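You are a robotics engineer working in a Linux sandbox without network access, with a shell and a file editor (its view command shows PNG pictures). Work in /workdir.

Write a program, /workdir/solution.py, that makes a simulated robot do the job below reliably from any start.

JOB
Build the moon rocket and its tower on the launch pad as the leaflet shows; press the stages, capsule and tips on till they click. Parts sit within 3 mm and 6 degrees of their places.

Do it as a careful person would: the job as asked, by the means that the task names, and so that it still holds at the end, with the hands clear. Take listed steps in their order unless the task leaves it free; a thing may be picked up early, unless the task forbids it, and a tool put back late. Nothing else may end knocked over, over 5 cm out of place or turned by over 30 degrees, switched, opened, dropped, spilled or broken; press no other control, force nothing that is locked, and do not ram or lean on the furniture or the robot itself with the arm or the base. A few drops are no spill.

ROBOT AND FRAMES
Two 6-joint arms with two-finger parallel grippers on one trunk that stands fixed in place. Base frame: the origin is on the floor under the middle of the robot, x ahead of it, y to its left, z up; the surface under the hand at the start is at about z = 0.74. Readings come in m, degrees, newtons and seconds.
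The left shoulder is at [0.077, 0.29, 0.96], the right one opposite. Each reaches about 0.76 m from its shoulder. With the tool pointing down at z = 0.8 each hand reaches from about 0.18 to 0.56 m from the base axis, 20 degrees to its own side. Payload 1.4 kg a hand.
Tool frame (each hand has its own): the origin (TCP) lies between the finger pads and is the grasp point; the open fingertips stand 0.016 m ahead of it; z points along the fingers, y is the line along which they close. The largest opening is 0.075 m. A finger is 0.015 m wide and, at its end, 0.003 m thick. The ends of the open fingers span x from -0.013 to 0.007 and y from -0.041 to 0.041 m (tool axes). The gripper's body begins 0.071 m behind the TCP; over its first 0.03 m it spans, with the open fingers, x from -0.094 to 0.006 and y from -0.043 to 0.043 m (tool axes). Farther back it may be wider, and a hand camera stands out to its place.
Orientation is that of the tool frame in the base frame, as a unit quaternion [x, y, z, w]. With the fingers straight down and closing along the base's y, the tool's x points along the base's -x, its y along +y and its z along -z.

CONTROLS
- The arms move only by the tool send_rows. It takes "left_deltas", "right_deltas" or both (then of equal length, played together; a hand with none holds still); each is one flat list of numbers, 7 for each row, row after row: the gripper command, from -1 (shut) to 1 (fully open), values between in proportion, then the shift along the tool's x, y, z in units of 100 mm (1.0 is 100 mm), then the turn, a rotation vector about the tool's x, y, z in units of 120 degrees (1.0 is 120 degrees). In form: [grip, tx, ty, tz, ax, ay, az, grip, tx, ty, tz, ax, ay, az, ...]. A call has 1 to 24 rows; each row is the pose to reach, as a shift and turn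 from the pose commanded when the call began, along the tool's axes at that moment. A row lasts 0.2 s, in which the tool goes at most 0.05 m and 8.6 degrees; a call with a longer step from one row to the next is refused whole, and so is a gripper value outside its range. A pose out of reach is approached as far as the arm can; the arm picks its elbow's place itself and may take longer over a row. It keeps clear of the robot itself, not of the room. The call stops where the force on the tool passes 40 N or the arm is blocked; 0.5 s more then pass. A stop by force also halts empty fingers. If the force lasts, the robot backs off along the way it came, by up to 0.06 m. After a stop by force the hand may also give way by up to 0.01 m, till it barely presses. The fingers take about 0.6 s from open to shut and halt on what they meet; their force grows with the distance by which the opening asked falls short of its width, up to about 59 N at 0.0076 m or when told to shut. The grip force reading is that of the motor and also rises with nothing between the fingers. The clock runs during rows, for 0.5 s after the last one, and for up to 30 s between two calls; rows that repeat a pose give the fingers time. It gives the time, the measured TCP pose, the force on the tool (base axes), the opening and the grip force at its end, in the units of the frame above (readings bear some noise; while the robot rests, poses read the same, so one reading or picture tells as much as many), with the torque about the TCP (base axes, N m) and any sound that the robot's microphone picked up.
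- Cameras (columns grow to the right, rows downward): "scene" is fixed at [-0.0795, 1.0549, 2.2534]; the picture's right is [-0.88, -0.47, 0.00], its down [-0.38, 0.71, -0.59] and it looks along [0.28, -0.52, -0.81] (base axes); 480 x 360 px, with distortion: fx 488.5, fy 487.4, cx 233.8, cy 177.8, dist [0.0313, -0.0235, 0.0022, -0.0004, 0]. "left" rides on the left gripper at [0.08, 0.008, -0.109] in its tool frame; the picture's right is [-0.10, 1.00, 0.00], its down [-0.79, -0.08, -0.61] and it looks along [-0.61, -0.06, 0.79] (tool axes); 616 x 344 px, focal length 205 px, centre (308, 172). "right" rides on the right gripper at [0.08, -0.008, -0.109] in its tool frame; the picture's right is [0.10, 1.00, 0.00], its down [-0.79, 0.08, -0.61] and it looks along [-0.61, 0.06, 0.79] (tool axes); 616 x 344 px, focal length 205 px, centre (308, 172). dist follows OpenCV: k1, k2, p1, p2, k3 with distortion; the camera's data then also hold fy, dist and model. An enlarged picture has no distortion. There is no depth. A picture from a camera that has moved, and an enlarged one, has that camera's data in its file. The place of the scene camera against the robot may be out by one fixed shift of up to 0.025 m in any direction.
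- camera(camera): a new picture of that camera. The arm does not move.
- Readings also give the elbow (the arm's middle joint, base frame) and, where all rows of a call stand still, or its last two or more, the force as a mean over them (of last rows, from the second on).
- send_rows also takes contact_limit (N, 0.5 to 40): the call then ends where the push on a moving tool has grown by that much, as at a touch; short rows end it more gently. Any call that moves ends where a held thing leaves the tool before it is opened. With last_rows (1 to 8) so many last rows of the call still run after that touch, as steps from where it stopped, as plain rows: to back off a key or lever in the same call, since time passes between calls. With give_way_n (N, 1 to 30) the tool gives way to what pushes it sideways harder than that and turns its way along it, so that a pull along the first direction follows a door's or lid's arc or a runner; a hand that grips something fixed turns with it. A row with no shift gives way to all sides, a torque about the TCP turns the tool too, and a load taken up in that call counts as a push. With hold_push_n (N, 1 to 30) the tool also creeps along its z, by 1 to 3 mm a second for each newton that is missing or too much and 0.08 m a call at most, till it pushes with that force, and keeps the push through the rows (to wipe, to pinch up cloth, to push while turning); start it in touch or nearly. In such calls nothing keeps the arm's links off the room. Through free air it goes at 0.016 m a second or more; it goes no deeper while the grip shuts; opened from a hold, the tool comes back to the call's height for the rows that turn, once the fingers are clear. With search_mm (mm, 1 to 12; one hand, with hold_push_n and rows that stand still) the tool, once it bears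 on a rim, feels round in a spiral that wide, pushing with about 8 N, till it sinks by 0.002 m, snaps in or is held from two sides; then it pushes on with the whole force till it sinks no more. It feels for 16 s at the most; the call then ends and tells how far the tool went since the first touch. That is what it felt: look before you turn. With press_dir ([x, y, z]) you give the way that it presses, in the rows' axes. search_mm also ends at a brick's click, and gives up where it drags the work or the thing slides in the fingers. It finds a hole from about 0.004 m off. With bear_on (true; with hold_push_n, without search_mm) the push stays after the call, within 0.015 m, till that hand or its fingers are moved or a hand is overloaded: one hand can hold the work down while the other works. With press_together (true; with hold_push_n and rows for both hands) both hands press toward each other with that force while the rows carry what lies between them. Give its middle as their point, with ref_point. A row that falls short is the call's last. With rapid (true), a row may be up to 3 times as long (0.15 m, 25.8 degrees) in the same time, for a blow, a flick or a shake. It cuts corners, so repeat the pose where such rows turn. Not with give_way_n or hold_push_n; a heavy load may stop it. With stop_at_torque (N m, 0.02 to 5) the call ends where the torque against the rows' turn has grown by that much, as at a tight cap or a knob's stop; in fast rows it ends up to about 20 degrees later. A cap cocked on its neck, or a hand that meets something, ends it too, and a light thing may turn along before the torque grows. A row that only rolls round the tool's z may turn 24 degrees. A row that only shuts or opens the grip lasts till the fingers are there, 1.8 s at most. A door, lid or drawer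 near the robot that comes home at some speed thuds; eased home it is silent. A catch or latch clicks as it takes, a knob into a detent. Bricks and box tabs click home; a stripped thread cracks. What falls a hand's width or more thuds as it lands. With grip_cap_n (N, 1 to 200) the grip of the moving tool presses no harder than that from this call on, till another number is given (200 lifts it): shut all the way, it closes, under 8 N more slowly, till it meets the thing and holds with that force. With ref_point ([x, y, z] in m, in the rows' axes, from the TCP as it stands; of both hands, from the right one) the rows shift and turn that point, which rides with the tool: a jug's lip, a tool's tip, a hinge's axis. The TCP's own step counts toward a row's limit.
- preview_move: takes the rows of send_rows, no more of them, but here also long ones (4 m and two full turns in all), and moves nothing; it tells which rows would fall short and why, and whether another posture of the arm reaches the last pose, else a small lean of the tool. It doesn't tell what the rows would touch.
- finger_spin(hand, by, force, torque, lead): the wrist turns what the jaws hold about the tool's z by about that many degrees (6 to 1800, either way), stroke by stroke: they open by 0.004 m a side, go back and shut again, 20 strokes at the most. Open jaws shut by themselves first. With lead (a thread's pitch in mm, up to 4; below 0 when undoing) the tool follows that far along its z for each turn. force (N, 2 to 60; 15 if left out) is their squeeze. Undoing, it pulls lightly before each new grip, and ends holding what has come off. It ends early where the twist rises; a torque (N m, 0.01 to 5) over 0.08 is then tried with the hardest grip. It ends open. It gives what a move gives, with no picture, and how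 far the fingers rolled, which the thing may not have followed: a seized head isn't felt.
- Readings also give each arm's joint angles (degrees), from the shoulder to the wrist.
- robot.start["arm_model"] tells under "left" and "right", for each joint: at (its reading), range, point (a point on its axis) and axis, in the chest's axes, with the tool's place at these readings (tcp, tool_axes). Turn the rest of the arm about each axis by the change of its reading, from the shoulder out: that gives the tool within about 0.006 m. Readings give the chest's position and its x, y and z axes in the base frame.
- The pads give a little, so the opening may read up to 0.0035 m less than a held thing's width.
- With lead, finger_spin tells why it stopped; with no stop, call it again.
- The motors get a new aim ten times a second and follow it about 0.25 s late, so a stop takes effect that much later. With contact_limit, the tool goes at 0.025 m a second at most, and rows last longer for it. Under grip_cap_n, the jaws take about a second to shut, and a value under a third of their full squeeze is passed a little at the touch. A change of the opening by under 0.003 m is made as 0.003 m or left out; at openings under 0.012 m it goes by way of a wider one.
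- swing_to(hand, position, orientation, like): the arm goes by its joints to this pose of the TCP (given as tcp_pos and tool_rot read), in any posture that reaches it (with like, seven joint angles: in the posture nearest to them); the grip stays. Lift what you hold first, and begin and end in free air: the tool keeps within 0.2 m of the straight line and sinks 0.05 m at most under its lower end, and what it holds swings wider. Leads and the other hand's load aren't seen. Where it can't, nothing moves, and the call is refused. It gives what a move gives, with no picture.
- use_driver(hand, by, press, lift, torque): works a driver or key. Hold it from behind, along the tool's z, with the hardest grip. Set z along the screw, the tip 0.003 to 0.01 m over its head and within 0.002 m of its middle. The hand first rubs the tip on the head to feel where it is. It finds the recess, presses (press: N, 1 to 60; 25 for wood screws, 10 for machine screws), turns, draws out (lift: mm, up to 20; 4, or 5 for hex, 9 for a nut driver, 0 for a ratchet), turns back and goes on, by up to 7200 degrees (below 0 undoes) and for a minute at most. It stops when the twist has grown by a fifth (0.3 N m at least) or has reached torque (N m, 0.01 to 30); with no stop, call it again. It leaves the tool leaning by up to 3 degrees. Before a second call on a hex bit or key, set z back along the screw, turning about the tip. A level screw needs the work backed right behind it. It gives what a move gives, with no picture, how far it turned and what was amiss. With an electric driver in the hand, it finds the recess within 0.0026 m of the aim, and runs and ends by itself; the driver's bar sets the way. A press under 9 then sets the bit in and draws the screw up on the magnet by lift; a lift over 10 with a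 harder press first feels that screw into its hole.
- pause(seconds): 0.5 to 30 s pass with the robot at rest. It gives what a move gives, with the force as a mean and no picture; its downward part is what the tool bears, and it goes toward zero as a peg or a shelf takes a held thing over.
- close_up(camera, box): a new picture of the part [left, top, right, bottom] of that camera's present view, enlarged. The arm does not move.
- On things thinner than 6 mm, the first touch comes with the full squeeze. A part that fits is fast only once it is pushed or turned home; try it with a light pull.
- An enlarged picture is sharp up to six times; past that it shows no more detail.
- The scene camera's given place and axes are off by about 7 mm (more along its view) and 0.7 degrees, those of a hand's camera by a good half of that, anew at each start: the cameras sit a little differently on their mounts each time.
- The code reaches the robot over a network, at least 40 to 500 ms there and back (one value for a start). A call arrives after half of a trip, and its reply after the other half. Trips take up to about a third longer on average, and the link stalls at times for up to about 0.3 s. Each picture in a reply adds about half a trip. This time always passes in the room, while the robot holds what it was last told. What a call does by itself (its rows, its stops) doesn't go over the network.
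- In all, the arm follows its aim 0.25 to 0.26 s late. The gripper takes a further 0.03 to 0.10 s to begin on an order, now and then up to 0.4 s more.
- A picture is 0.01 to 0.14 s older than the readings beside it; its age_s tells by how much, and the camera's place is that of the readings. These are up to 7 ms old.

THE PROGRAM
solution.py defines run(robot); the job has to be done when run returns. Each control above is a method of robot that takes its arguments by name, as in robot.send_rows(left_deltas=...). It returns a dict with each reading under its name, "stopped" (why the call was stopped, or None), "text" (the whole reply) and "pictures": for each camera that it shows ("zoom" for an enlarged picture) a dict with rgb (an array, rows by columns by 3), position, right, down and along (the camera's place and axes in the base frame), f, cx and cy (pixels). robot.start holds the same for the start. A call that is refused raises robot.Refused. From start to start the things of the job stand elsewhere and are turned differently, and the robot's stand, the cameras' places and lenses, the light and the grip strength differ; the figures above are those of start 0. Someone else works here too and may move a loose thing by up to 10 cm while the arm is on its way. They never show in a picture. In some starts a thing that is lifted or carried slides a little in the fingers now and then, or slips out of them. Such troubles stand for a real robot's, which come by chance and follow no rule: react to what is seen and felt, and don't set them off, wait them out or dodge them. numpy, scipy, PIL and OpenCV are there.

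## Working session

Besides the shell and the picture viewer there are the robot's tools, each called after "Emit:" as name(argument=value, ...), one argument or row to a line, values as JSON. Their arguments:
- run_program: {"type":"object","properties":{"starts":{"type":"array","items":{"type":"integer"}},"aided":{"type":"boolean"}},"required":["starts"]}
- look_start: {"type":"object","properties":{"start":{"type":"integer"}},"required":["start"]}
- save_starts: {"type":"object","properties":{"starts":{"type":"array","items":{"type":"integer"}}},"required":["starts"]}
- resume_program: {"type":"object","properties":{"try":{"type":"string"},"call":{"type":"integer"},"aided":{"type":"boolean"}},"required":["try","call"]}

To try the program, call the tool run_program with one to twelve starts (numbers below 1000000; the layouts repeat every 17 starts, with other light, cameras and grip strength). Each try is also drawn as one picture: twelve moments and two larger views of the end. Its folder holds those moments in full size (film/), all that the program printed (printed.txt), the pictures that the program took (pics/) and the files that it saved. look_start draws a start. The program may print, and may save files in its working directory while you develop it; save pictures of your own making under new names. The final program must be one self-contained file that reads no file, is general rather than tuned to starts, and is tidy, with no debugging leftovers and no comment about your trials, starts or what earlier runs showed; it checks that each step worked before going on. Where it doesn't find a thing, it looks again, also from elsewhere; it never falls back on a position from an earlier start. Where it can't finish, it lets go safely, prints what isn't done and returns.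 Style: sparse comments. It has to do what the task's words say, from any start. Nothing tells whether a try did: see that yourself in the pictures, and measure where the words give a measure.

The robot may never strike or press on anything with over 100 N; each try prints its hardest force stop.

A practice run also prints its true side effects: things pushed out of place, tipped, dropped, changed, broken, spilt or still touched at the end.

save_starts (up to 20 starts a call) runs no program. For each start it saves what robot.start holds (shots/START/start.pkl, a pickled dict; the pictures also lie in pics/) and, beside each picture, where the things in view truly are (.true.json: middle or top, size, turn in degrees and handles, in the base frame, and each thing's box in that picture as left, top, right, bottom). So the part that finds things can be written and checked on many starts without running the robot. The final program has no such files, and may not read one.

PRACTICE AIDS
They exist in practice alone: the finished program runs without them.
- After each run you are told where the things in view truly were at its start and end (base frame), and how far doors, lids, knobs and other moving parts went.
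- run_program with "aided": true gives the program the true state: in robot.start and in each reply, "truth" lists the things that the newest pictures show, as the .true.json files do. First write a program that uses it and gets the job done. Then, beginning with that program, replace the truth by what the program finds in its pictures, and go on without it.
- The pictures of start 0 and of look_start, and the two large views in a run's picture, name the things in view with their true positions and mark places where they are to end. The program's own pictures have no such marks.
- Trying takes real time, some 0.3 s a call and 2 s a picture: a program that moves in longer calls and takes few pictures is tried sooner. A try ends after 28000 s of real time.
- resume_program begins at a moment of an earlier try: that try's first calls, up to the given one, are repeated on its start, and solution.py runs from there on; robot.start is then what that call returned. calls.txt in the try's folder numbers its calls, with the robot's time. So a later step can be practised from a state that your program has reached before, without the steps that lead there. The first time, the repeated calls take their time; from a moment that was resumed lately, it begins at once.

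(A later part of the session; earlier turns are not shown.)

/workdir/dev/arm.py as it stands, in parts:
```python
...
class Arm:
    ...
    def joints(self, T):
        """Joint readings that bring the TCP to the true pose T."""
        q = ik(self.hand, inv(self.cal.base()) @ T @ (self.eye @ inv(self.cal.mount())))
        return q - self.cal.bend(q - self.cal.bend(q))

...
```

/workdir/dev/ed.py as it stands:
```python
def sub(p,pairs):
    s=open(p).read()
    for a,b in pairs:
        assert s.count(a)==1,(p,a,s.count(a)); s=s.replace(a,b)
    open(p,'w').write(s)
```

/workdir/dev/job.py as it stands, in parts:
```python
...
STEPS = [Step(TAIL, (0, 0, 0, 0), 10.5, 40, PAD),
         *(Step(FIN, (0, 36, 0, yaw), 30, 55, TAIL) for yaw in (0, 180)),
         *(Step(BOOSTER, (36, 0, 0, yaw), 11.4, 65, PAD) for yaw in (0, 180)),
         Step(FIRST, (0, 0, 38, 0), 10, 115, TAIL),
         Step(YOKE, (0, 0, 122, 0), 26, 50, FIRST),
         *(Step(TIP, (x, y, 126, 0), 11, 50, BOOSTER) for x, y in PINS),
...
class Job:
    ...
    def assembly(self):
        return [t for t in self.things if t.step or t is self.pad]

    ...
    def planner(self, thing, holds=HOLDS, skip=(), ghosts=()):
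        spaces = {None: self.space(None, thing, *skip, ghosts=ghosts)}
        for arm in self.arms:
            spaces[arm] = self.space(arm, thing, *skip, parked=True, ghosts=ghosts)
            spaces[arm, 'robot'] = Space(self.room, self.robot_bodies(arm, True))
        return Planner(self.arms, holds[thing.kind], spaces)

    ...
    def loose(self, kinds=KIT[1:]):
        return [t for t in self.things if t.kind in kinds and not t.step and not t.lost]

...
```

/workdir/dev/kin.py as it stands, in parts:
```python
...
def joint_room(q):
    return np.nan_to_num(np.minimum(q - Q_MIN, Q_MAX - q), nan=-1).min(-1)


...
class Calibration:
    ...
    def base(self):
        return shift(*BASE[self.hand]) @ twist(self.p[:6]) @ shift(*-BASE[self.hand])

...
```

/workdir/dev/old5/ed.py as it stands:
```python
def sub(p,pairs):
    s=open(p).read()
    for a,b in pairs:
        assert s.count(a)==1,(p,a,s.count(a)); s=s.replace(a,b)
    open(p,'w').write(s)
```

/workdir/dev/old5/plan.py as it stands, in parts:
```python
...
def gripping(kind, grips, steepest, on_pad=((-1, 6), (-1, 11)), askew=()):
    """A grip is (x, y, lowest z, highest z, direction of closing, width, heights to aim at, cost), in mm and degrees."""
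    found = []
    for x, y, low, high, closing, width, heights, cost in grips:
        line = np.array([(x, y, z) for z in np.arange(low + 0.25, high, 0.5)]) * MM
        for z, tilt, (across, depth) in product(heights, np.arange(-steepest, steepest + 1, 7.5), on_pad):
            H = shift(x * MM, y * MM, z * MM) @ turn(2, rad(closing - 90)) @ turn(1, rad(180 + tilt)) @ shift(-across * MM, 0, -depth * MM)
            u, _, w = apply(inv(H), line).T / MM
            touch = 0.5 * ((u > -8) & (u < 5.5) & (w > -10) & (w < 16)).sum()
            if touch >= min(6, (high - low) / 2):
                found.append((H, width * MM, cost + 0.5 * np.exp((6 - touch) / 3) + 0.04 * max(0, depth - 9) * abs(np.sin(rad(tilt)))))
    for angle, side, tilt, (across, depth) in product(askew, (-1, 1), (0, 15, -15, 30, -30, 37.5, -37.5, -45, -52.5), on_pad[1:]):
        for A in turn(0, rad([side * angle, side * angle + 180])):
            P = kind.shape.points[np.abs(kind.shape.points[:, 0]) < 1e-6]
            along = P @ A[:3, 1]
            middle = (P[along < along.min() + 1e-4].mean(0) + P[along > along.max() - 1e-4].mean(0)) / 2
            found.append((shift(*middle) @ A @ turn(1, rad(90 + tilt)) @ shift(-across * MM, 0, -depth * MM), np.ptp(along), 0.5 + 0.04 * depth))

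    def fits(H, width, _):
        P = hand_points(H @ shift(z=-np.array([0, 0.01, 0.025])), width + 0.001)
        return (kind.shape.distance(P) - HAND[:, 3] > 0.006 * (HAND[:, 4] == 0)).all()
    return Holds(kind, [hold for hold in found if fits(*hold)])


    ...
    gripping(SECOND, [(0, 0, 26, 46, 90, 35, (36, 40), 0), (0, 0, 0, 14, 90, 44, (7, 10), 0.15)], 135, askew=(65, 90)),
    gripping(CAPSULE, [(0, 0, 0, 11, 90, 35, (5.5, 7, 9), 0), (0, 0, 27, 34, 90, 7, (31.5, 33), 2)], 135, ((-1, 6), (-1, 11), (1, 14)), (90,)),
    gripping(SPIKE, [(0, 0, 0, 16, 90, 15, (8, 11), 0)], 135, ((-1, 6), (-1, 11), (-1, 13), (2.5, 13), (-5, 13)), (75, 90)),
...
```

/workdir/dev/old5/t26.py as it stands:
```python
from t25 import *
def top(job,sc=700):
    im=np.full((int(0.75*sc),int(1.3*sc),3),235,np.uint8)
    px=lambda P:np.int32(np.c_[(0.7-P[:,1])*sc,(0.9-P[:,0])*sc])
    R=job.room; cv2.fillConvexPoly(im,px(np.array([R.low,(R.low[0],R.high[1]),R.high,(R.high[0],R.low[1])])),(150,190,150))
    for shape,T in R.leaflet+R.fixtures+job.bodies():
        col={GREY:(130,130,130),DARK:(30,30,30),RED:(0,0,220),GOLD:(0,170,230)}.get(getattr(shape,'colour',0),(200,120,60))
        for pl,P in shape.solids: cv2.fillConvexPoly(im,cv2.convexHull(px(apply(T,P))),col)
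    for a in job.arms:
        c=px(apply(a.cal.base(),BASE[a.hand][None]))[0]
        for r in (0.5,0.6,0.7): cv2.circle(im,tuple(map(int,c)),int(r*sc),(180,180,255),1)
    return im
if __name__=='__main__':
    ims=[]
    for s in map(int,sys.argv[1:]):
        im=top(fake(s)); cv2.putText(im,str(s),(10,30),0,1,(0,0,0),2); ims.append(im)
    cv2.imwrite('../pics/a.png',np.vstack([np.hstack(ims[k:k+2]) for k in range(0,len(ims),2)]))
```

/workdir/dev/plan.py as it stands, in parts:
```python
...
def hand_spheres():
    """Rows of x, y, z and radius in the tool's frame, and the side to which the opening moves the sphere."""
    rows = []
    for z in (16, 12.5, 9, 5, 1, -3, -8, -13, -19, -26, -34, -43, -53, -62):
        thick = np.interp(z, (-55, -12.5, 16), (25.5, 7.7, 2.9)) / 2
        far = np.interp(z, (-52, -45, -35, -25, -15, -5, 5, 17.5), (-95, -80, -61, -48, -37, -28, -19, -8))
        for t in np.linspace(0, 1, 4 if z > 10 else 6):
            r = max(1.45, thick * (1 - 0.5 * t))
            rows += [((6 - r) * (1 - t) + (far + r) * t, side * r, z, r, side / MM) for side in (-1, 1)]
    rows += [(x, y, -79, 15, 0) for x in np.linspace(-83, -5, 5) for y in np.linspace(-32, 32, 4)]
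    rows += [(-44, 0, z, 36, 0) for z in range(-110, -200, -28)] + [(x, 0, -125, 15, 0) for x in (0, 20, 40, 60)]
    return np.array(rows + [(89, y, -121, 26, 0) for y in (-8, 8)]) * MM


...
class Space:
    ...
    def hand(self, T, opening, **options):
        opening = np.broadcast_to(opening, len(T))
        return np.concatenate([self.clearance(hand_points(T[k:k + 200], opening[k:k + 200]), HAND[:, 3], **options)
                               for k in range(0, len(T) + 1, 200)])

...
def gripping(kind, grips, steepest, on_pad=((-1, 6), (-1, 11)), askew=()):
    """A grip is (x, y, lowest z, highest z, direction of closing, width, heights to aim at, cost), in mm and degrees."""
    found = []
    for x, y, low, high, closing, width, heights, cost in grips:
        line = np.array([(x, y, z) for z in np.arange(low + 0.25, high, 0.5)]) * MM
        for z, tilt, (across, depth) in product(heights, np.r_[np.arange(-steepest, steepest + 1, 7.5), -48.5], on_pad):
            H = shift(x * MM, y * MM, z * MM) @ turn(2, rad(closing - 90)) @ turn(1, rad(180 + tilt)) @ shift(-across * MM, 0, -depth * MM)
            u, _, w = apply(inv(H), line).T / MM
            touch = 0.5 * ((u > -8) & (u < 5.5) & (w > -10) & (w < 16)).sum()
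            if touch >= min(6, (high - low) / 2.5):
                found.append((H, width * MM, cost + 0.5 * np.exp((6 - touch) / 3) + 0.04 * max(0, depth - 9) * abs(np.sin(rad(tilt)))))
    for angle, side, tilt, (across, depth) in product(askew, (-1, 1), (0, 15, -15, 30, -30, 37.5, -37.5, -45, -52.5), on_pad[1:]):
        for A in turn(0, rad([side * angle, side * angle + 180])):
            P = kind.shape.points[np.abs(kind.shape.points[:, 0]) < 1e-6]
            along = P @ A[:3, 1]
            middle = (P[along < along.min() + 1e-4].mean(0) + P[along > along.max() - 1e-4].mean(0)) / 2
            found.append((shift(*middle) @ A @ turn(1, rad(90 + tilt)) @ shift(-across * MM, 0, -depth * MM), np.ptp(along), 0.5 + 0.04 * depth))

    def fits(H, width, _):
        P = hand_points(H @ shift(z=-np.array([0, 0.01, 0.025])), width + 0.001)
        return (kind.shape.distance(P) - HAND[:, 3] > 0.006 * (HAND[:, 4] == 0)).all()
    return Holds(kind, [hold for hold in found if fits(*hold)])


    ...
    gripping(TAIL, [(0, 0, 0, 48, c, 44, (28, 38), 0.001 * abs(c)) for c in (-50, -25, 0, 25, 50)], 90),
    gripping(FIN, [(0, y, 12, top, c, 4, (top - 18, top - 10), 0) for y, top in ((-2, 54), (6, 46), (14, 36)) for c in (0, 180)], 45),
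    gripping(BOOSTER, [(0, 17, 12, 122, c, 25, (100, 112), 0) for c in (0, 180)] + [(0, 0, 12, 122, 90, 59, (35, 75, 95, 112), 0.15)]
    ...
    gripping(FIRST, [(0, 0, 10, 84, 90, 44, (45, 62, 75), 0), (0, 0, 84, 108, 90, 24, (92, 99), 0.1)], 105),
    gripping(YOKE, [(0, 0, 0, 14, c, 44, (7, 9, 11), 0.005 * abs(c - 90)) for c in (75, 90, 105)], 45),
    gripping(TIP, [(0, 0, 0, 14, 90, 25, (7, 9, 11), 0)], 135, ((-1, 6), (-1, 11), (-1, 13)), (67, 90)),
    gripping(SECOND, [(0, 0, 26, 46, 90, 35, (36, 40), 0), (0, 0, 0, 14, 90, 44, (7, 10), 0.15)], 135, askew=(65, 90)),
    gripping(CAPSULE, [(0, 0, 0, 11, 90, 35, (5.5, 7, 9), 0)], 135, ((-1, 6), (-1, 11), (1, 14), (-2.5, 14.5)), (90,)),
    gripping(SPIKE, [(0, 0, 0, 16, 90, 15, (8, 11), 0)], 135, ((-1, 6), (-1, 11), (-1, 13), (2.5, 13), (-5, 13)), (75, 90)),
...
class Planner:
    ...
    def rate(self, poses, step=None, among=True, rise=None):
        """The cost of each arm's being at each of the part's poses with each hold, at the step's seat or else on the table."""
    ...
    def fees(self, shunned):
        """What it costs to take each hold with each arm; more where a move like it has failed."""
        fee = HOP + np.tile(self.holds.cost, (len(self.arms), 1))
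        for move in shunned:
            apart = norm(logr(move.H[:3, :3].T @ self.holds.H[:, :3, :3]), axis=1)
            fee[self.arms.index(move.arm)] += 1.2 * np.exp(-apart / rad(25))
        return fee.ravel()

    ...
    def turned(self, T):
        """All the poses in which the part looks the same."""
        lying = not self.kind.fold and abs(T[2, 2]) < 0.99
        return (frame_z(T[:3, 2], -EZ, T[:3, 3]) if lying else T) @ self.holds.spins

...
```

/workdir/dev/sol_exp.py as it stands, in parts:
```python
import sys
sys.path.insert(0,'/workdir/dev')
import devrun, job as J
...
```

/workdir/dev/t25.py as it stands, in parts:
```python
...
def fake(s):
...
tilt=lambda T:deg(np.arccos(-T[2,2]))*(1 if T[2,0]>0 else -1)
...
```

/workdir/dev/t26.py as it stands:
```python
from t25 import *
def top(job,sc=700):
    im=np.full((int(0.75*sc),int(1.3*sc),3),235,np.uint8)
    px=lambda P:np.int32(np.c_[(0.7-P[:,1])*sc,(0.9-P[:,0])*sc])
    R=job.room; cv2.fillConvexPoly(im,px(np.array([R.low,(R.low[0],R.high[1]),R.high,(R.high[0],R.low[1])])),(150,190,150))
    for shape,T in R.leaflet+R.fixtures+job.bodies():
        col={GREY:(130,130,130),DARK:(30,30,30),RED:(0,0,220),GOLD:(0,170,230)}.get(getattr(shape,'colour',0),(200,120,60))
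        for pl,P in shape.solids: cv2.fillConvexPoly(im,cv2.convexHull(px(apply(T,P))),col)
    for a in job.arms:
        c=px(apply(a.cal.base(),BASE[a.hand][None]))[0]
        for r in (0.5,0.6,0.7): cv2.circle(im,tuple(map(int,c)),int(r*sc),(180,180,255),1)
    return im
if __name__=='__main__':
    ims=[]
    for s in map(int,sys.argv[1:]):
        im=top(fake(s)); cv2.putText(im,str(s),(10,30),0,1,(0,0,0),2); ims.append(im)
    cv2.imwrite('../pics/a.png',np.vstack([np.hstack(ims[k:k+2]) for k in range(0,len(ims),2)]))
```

```bash
cd /workdir/dev; cat > /tmp/e6.py <<'E'
import sys; sys.path.insert(0,'/workdir/dev')
from ed import sub
sub('plan.py',[("((-1, 6), (-1, 11), (1, 14), (-2.5, 14.5)), (90,)),","((-1, 6), (-1, 11), (1, 14)), (90,)),"),
("if touch >= min(6, (high - low) / 2.5):","if touch >= min(6, (high - low) / 2):"),
("np.r_[np.arange(-steepest, steepest + 1, 7.5), -48.5]","np.arange(-steepest, steepest + 1, 7.5)"),
("[(89, y, -121, 26, 0) for y in (-8, 8)]","[(x, y, z, 20, 0) for x, z in ((80, -119), (91, -137)) for y in (-14, 14)]"),
("for c in (0, 180)], 45),","for c in (0, 180)], 52.5),"),("for c in (75, 90, 105)], 45),","for c in (75, 90, 105)], 52.5),")])
E
python3 /tmp/e6.py; (python3 t25.py 12 13 0 1 2 3 4 5 6 > /tmp/p1.txt &  python3 t25.py 7 8 9 10 11 14 15 16 > /tmp/p2.txt; wait) 2>&1 | tail; cat /tmp/p1.txt /tmp/p2.txt
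```

```text
12 | pad | [490. 190.] | mat | [ 350. -200.] | tip: [642. -38.] R7.7(-46,-16|e74,78)l L3.6(-48,52|e90,99) Vl1.3(-7,e89) | tip: [ 612. -152.] R6.1(-26,-26|e50,105)l R4.4(40,-53|e89,88)u L2.1(-22,-22|e100,74) Vl1.4(-14,e76) | 62s
13 | pad | [465. 194.] | mat | [ 400. -260.] | tip: [ 400. -181.] R5.8(-16,11|e119,75)l R4.4(33,-53|e75,92)u L2.0(-15,-15|e72,70) Vl1.4(8,e73) | tip: [ 714. -164.] R7.8(-46,-16|e54,69)l L3.5(-56,45|e89,103) Vl1.3(-8,e95) | spike: [ 698. -113.] R6.1(-52,-7|e61,69)l L2.9(-52,38|e85,88) | 55s
0 | pad | [573. 174.] | mat | [ 350. -290.] | tip: [645.  -8.] L15.3(-37,-26|e46,86)l R4.8(-48,38|e105,96)u L2.5(-29,-30|e78,63) Vl1.8(-22,e65) | 55s
1 | pad | [420. 150.] | mat | [ 250. -250.] | tip: [544. 130.] L6.9(-5,-5|e55,68)l L3.9(-41,59|e114,108) Vl1.2(-7,e102) | tip: [518.  19.] L6.7(18,18|e41,101)l L3.9(-41,59|e81,121) Vl1.2(-7,e93) | 61s
2 | pad | [470. 100.] | mat | [ 300. -300.] | 51s
3 | pad | [475.  71.] | mat | [ 300. -300.] | tip: [ 454. -116.] R6.5(-18,-11|e105,82)l R4.8(33,-53|e72,109)u L2.4(-29,-29|e82,69) Vl1.6(-14,e59) | 60s
4 | pad | [404.  12.] | mat | [ 300. -410.] | 58s
5 | pad | [514. 142.] | mat | [ 300. -240.] | tip: [ 595. -221.] R5.5(-50,38|e102,98)u L2.3(-22,-22|e98,60) Vl1.6(15,e63) | 60s
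6 | pad | [473. 132.] | mat | [ 250. -250.] | tip: <second stage>[ 303. -101.] L3.3(-45,45|e114,126)u <capsule>[241. -58.] L5.9(-41,-42|e119,90)u [214. -90.] L5.3(26,-53|e62,104)u L2.2(-22,-22|e75,75) Vl1.4(-14,e74) | 69s
7 | pad | [473. 181.] | mat | [ 350. -270.] | tip: [ 639. -256.] R5.5(29,-53|e50,114)u L2.0(-15,-15|e102,75) Vl1.3(-7,e79) | 56s
8 | pad | [482.  76.] | mat | [ 300. -350.] | 50s
9 | pad | [508. 178.] | mat | [ 300. -230.] | tip: [417. -52.] L6.0(-18,-19|e67,92)l R4.6(33,-53|e92,109)u L2.2(-22,-22|e89,65) Vl1.5(-14,e69) | 61s
10 | pad | [404. 108.] | mat | [ 300. -300.] | 70s
11 | pad | [486. 153.] | mat | [ 300. -300.] | tip: [ 438. -289.] R5.8(-5,-4|e96,107)l R4.5(33,-67|e90,73) Vl1.4(-14,e78) | 62s
14 | pad | [420. 200.] | mat | [ 250. -200.] | tip: [535. 108.] L5.6(-10,-10|e55,58)l L3.7(-48,52|e117,120) Vl1.2(-7,e104) | tip: [652. -21.] R8.4(-48,-22|e54,82)l L3.8(-48,52|e117,111) Vl1.2(-7,e100) | spike: [551.   9.] R7.0(-51,-37|e50,113)l L3.3(-14,75|e76,121) | 71s
15 | pad | [392.  22.] | mat | [ 300. -350.] | booster: [573. 483.] L7.0(-7,-7|e57,89)l R3.7(-30,59|e63,111)u R1.1(-22,-22|e107,77) | 63s
16 | pad | [545.  84.] | mat | [ 350. -350.] | tip: [ 421. -186.] R6.4(-3,-4|e100,106)l R5.1(40,-53|e85,108)u L2.8(-29,-29|e105,51) Vl1.9(-22,e52) | 74s
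```

```bash
cd /workdir/dev; python3 t26.py 0 14 12 6 >/dev/null 2>&1; cat > t34.py <<'E'
from t25 import *
np.set_printoptions(precision=1)
for s,xy in ((0,(645,-8)),(12,(642,-38)),(13,(714,-164)),(14,(652,-21))):
    job=fake(s); t=min(job.loose([TIP]),key=lambda t:norm(t.T[:2,3]*1000-xy))
    for st in STEPS[:7]:
        o=job.loose([st.kind])[0]; o.T,o.step=job.pad.T@st.seat,st
    H=HOLDS[TIP]; print(s,t.T[:3,3]*1000,t.T[:3,2])
    near=sorted((o for o in job.loose() if o is not t),key=lambda o:norm((o.T-t.T)[:2,3]))
    for skip in ([],near[:1],near[:2],job.assembly()[1:]):
        pl=job.planner(t,skip=skip); c=(pl.rate(pl.turned(t.T))+pl.fees(())).min(0).reshape(2,-1)
        print('  skip',[o.kind.name for o in skip][:2],[(int(w),'%.1f'%c[:,np.round(H.width*1000)==w].min()) for w in np.unique(np.round(H.width*1000))])
E
python3 t34.py
```

```text
0 [645.3  -8.1 762.4] [ 1.   0.2 -0.2]
  skip [] [(25, '10.4'), (35, 'inf'), (38, 'inf')]
  skip ['launch tower'] [(25, '10.4'), (35, 'inf'), (38, 'inf')]
  skip ['launch tower', 'booster tip'] [(25, '10.4'), (35, 'inf'), (38, 'inf')]
  skip ['booster pair', 'booster pair'] [(25, '10.4'), (35, 'inf'), (38, '15.4')]
12 [641.5 -37.9 762.8] [-0.8  0.5 -0.2]
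  skip [] [(25, '4.1'), (35, '7.1'), (38, '3.3')]
  skip ['launch tower'] [(25, '2.1'), (35, '3.6'), (38, '3.1')]
  skip ['launch tower', 'booster tip'] [(25, '2.1'), (35, '3.6'), (38, '3.1')]
  skip ['booster pair', 'booster pair'] [(25, '4.1'), (35, '7.1'), (38, '3.3')]
13 [ 713.8 -164.2  762.7] [-0.4  0.9 -0.2]
  skip [] [(25, '5.0'), (35, '4.0'), (38, '3.4')]
  skip ['spike'] [(25, '5.0'), (35, '4.0'), (38, '3.4')]
  skip ['spike', 'launch tower'] [(25, '5.0'), (35, '4.0'), (38, '3.4')]
  skip ['booster pair', 'booster pair'] [(25, '5.0'), (35, '4.0'), (38, '3.4')]
14 [651.7 -21.3 754.8] [-1.   0.2 -0.2]
  skip [] [(25, 'inf'), (35, '7.9'), (38, '3.5')]
  skip ['spike'] [(25, 'inf'), (35, '7.9'), (38, '3.5')]
  skip ['spike', 'launch tower'] [(25, 'inf'), (35, '7.9'), (38, '3.5')]
  skip ['booster pair', 'booster pair'] [(25, 'inf'), (35, '7.9'), (38, '3.5')]
```

View /workdir/pics/a.png

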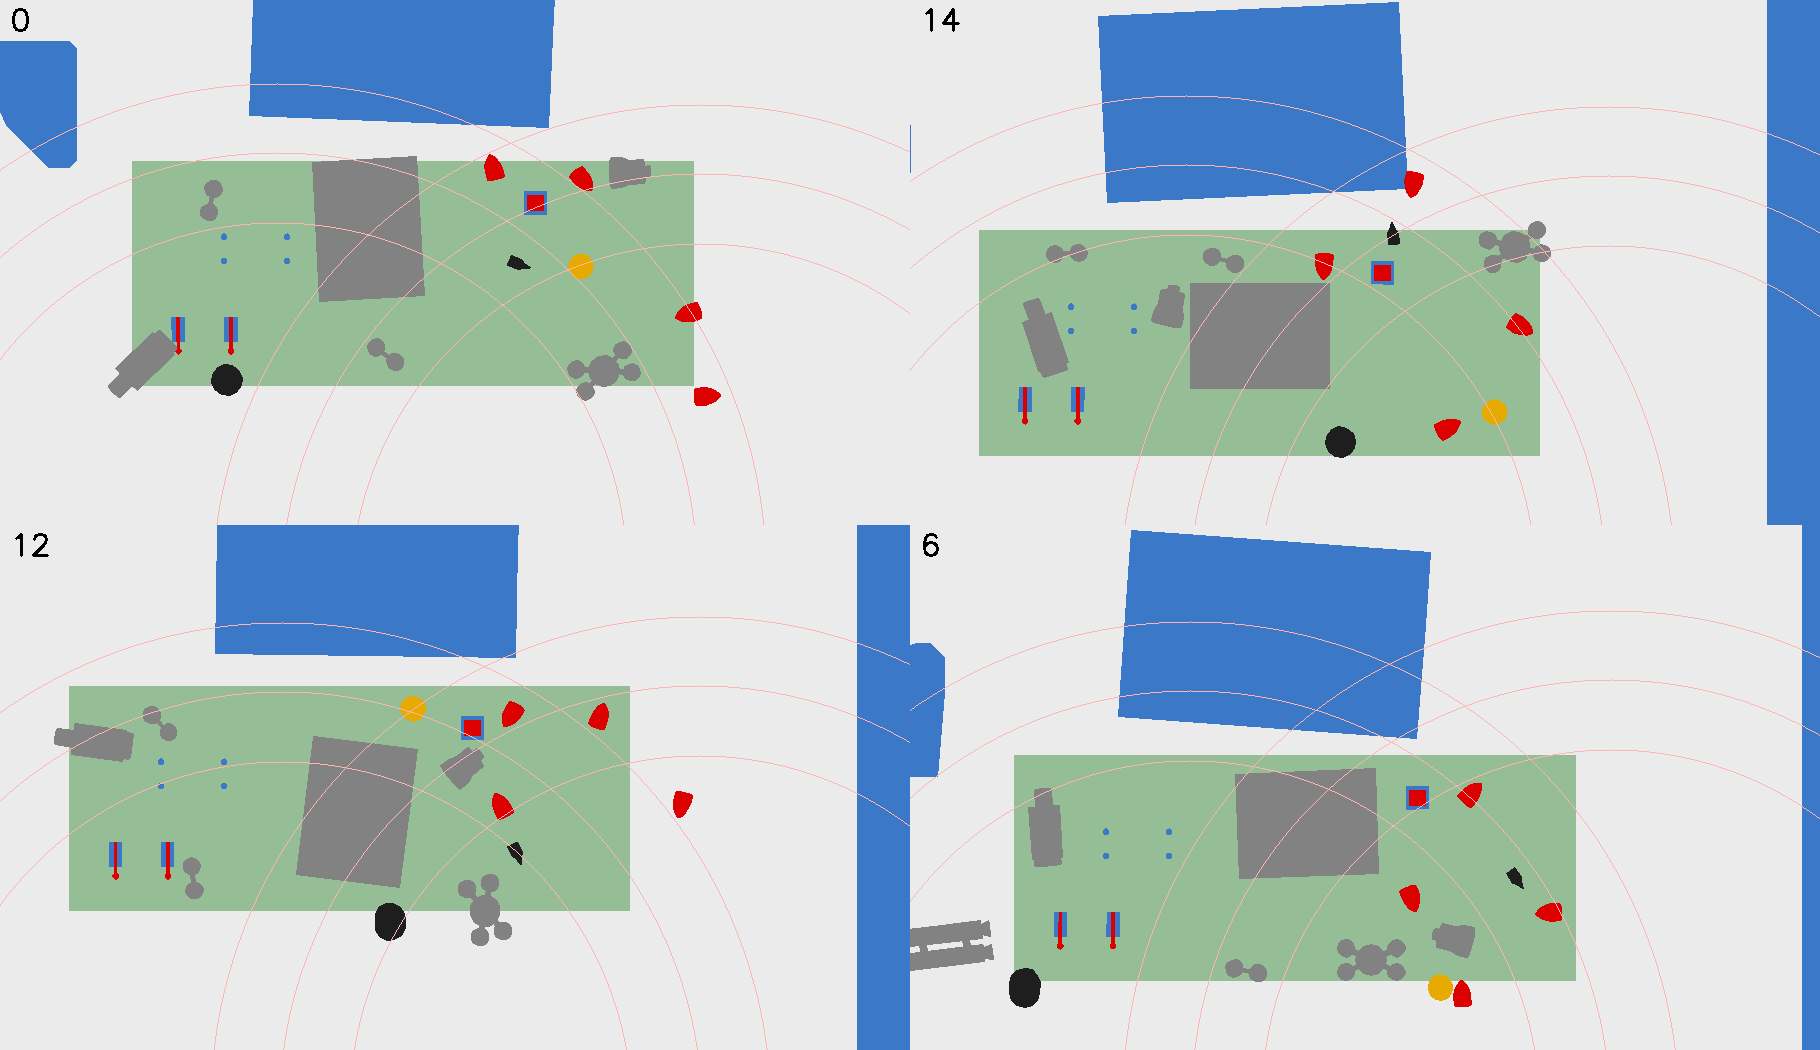

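```bash
cd /workdir/dev; cat > t34.py <<'E'
from t25 import *
np.set_printoptions(precision=1)
job=fake(0); t=min(job.loose([TIP]),key=lambda t:norm(t.T[:2,3]*1000-(645,-8)))
H=HOLDS[TIP]; tower=job.loose([TOWER])
pl=job.planner(t,skip=tower); P=pl.turned(t.T); c=(pl.rate(P)+pl.fees(())).reshape(len(P),2,-1); sp=pl.spaces[None]
for a,arm in enumerate(job.arms):
  out=[]
  for j,h in enumerate(H.H):
    T=P@h; q=arm.joints(T); ok=(joint_room(q)>0)&(T[:,2,2]<-0.5)&(np.abs(T[:,2,1])<0.55)
    for k in np.nonzero(ok)[0]:
        f=sp.hand(T[k][None],H.width[j]+0.004)[0]*1000
        if H.width[j]<0.03 and f>-6: out.append((-deg(q[k,2]),arm.hand,j,k,round(tilt(T[k])),'lev %.2f'%T[k,2,1],h[:3,3]*1000,deg(q[k]).round(),'free %.1f'%f,round(c[k,a,j],1)))
  for o in sorted(out,key=lambda o:o[0])[:14]: print(*o[1:])
E
python3 t34.py
```

```text
left 2 22 -43 lev -0.49 [-8.5  0.  -2.9] [-26.  67.  59.  10.  -8. -56.] free -2.6 10.8
left 113 22 -43 lev -0.49 [-8.5  0.  -0.9] [-26.  67.  58.  10.  -8. -56.] free -3.5 inf
left 224 22 -43 lev -0.49 [-8.5  0.   1.1] [-26.  68.  57.  11.  -8. -56.] free -4.5 inf
left 5 22 -38 lev -0.49 [-9.7  0.  -1.7] [-24.  72.  46.  22.  -0. -55.] free -1.6 10.4
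left 4 22 -38 lev -0.49 [-8.1  0.  -0.5] [-24.  72.  45.  22.  -0. -55.] free -5.6 inf
left 116 22 -38 lev -0.49 [-9.7  0.   0.3] [-24.  72.  45.  22.  -0. -55.] free -2.6 11.0
left 227 22 -38 lev -0.49 [-9.7  0.   2.3] [-24.  73.  44.  23.  -0. -55.] free -3.5 inf
left 2 23 -36 lev -0.25 [-8.5  0.  -2.9] [-29.  82.  23.  39. -16. -49.] free 5.4 inf
left 1 23 -36 lev -0.25 [-7.1  0.  -1.5] [-29.  83.  20.  41. -16. -49.] free 1.3 inf
left 113 23 -36 lev -0.25 [-8.5  0.  -0.9] [-28.  84.  18.  42. -16. -49.] free 4.4 inf
```

```bash
cd /workdir/dev; cat >> t34.py <<'E'
arm=job.arms[1]; print(arm.cal.base()[:3,3]*1000,job.arms[0].cal.base()[:3,3]*1000)
for j in (2,5,8):
  T=P@H.H[j]; q=arm.joints(T)
  for k in (22,23,0,1,2): print(j,k,round(tilt(T[k])),'lev %.2f'%T[k,2,1],T[k,:3,2],deg(q[k]).round(),'%.1f'%(sp.hand(T[k][None],0.029)[0]*1000))
print([round(deg(np.arccos(-h[2,2]))) for h in H.H[:12]])
E
python3 t34.py | tail -17
```

```text
[17.9 -0.1  0.2] [32.   4.3 -4.3]
2 22 -43 lev -0.49 [ 0.6 -0.2 -0.7] [nan nan nan nan nan nan] -2.6
2 23 -36 lev -0.25 [ 0.6 -0.  -0.8] [nan nan nan nan nan nan] 5.4
2 0 -34 lev 0.00 [ 0.5  0.1 -0.8] [nan nan nan nan nan nan] 15.0
2 1 -36 lev 0.25 [ 0.5  0.3 -0.8] [nan nan nan nan nan nan] 5.4
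2 2 -43 lev 0.49 [ 0.5  0.5 -0.7] [nan nan nan nan nan nan] -2.6
5 22 -38 lev -0.49 [ 0.5 -0.3 -0.8] [nan nan nan nan nan nan] -1.6
5 23 -30 lev -0.25 [ 0.5 -0.1 -0.9] [nan nan nan nan nan nan] 6.4
5 0 -26 lev 0.00 [ 0.4  0.1 -0.9] [nan nan nan nan nan nan] 16.1
5 1 -30 lev 0.25 [ 0.4  0.3 -0.9] [nan nan nan nan nan nan] 6.4
5 2 -38 lev 0.49 [ 0.4  0.5 -0.8] [nan nan nan nan nan nan] -1.6
8 22 -34 lev -0.49 [ 0.4 -0.3 -0.8] [nan nan nan nan nan nan] -0.4
8 23 -24 lev -0.25 [ 0.4 -0.1 -0.9] [nan nan nan nan nan nan] 7.7
8 0 -19 lev 0.00 [ 0.3  0.1 -0.9] [nan nan nan nan nan nan] 17.4
8 1 -24 lev 0.25 [ 0.3  0.3 -0.9] [nan nan nan nan nan nan] 7.7
8 2 -34 lev 0.49 [ 0.2  0.5 -0.8] [nan nan nan nan nan nan] -0.4
[135, 135, 135, 128, 128, 128, 120, 120, 120, 112, 112, 112]
```

```bash
cd /workdir/dev; wc -l kin.py vis.py shapes.py parts.py room.py find.py arm.py plan.py job.py; cat cfg.json; cat sol_dev.py; cat tr.sh
```

```text
   214 kin.py
   155 vis.py
   241 shapes.py
   108 parts.py
   108 room.py
   251 find.py
   218 arm.py
   292 plan.py
   505 job.py
  2092 total
{}
import sys
sys.path.insert(0,'/workdir/dev')
import devrun
from job import *
def main(robot,job,cfg):
    if job is None:
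        job=Job(robot); job.survey()
    for step in STEPS[:cfg.get('steps',99)]:
        job.do(step)
    job.clear_way()
def run(robot): devrun.run(robot,main)
#!/bin/bash
# brief view of a run's traces
for d in /workdir/runs/$1_start*; do echo "== $(basename $d) $(tail -1 $d/trace.txt | cut -c1-60) done $(grep -c DONE $d/trace.txt) plans $(grep -c PLAN $d/trace.txt)"; grep -E 'SETBACK|SEARCH \[|thud|stopped|press_home|Error|Impasse|None$' $d/trace.txt | cut -c1-${2:-130} | head -${3:-25}; done
```

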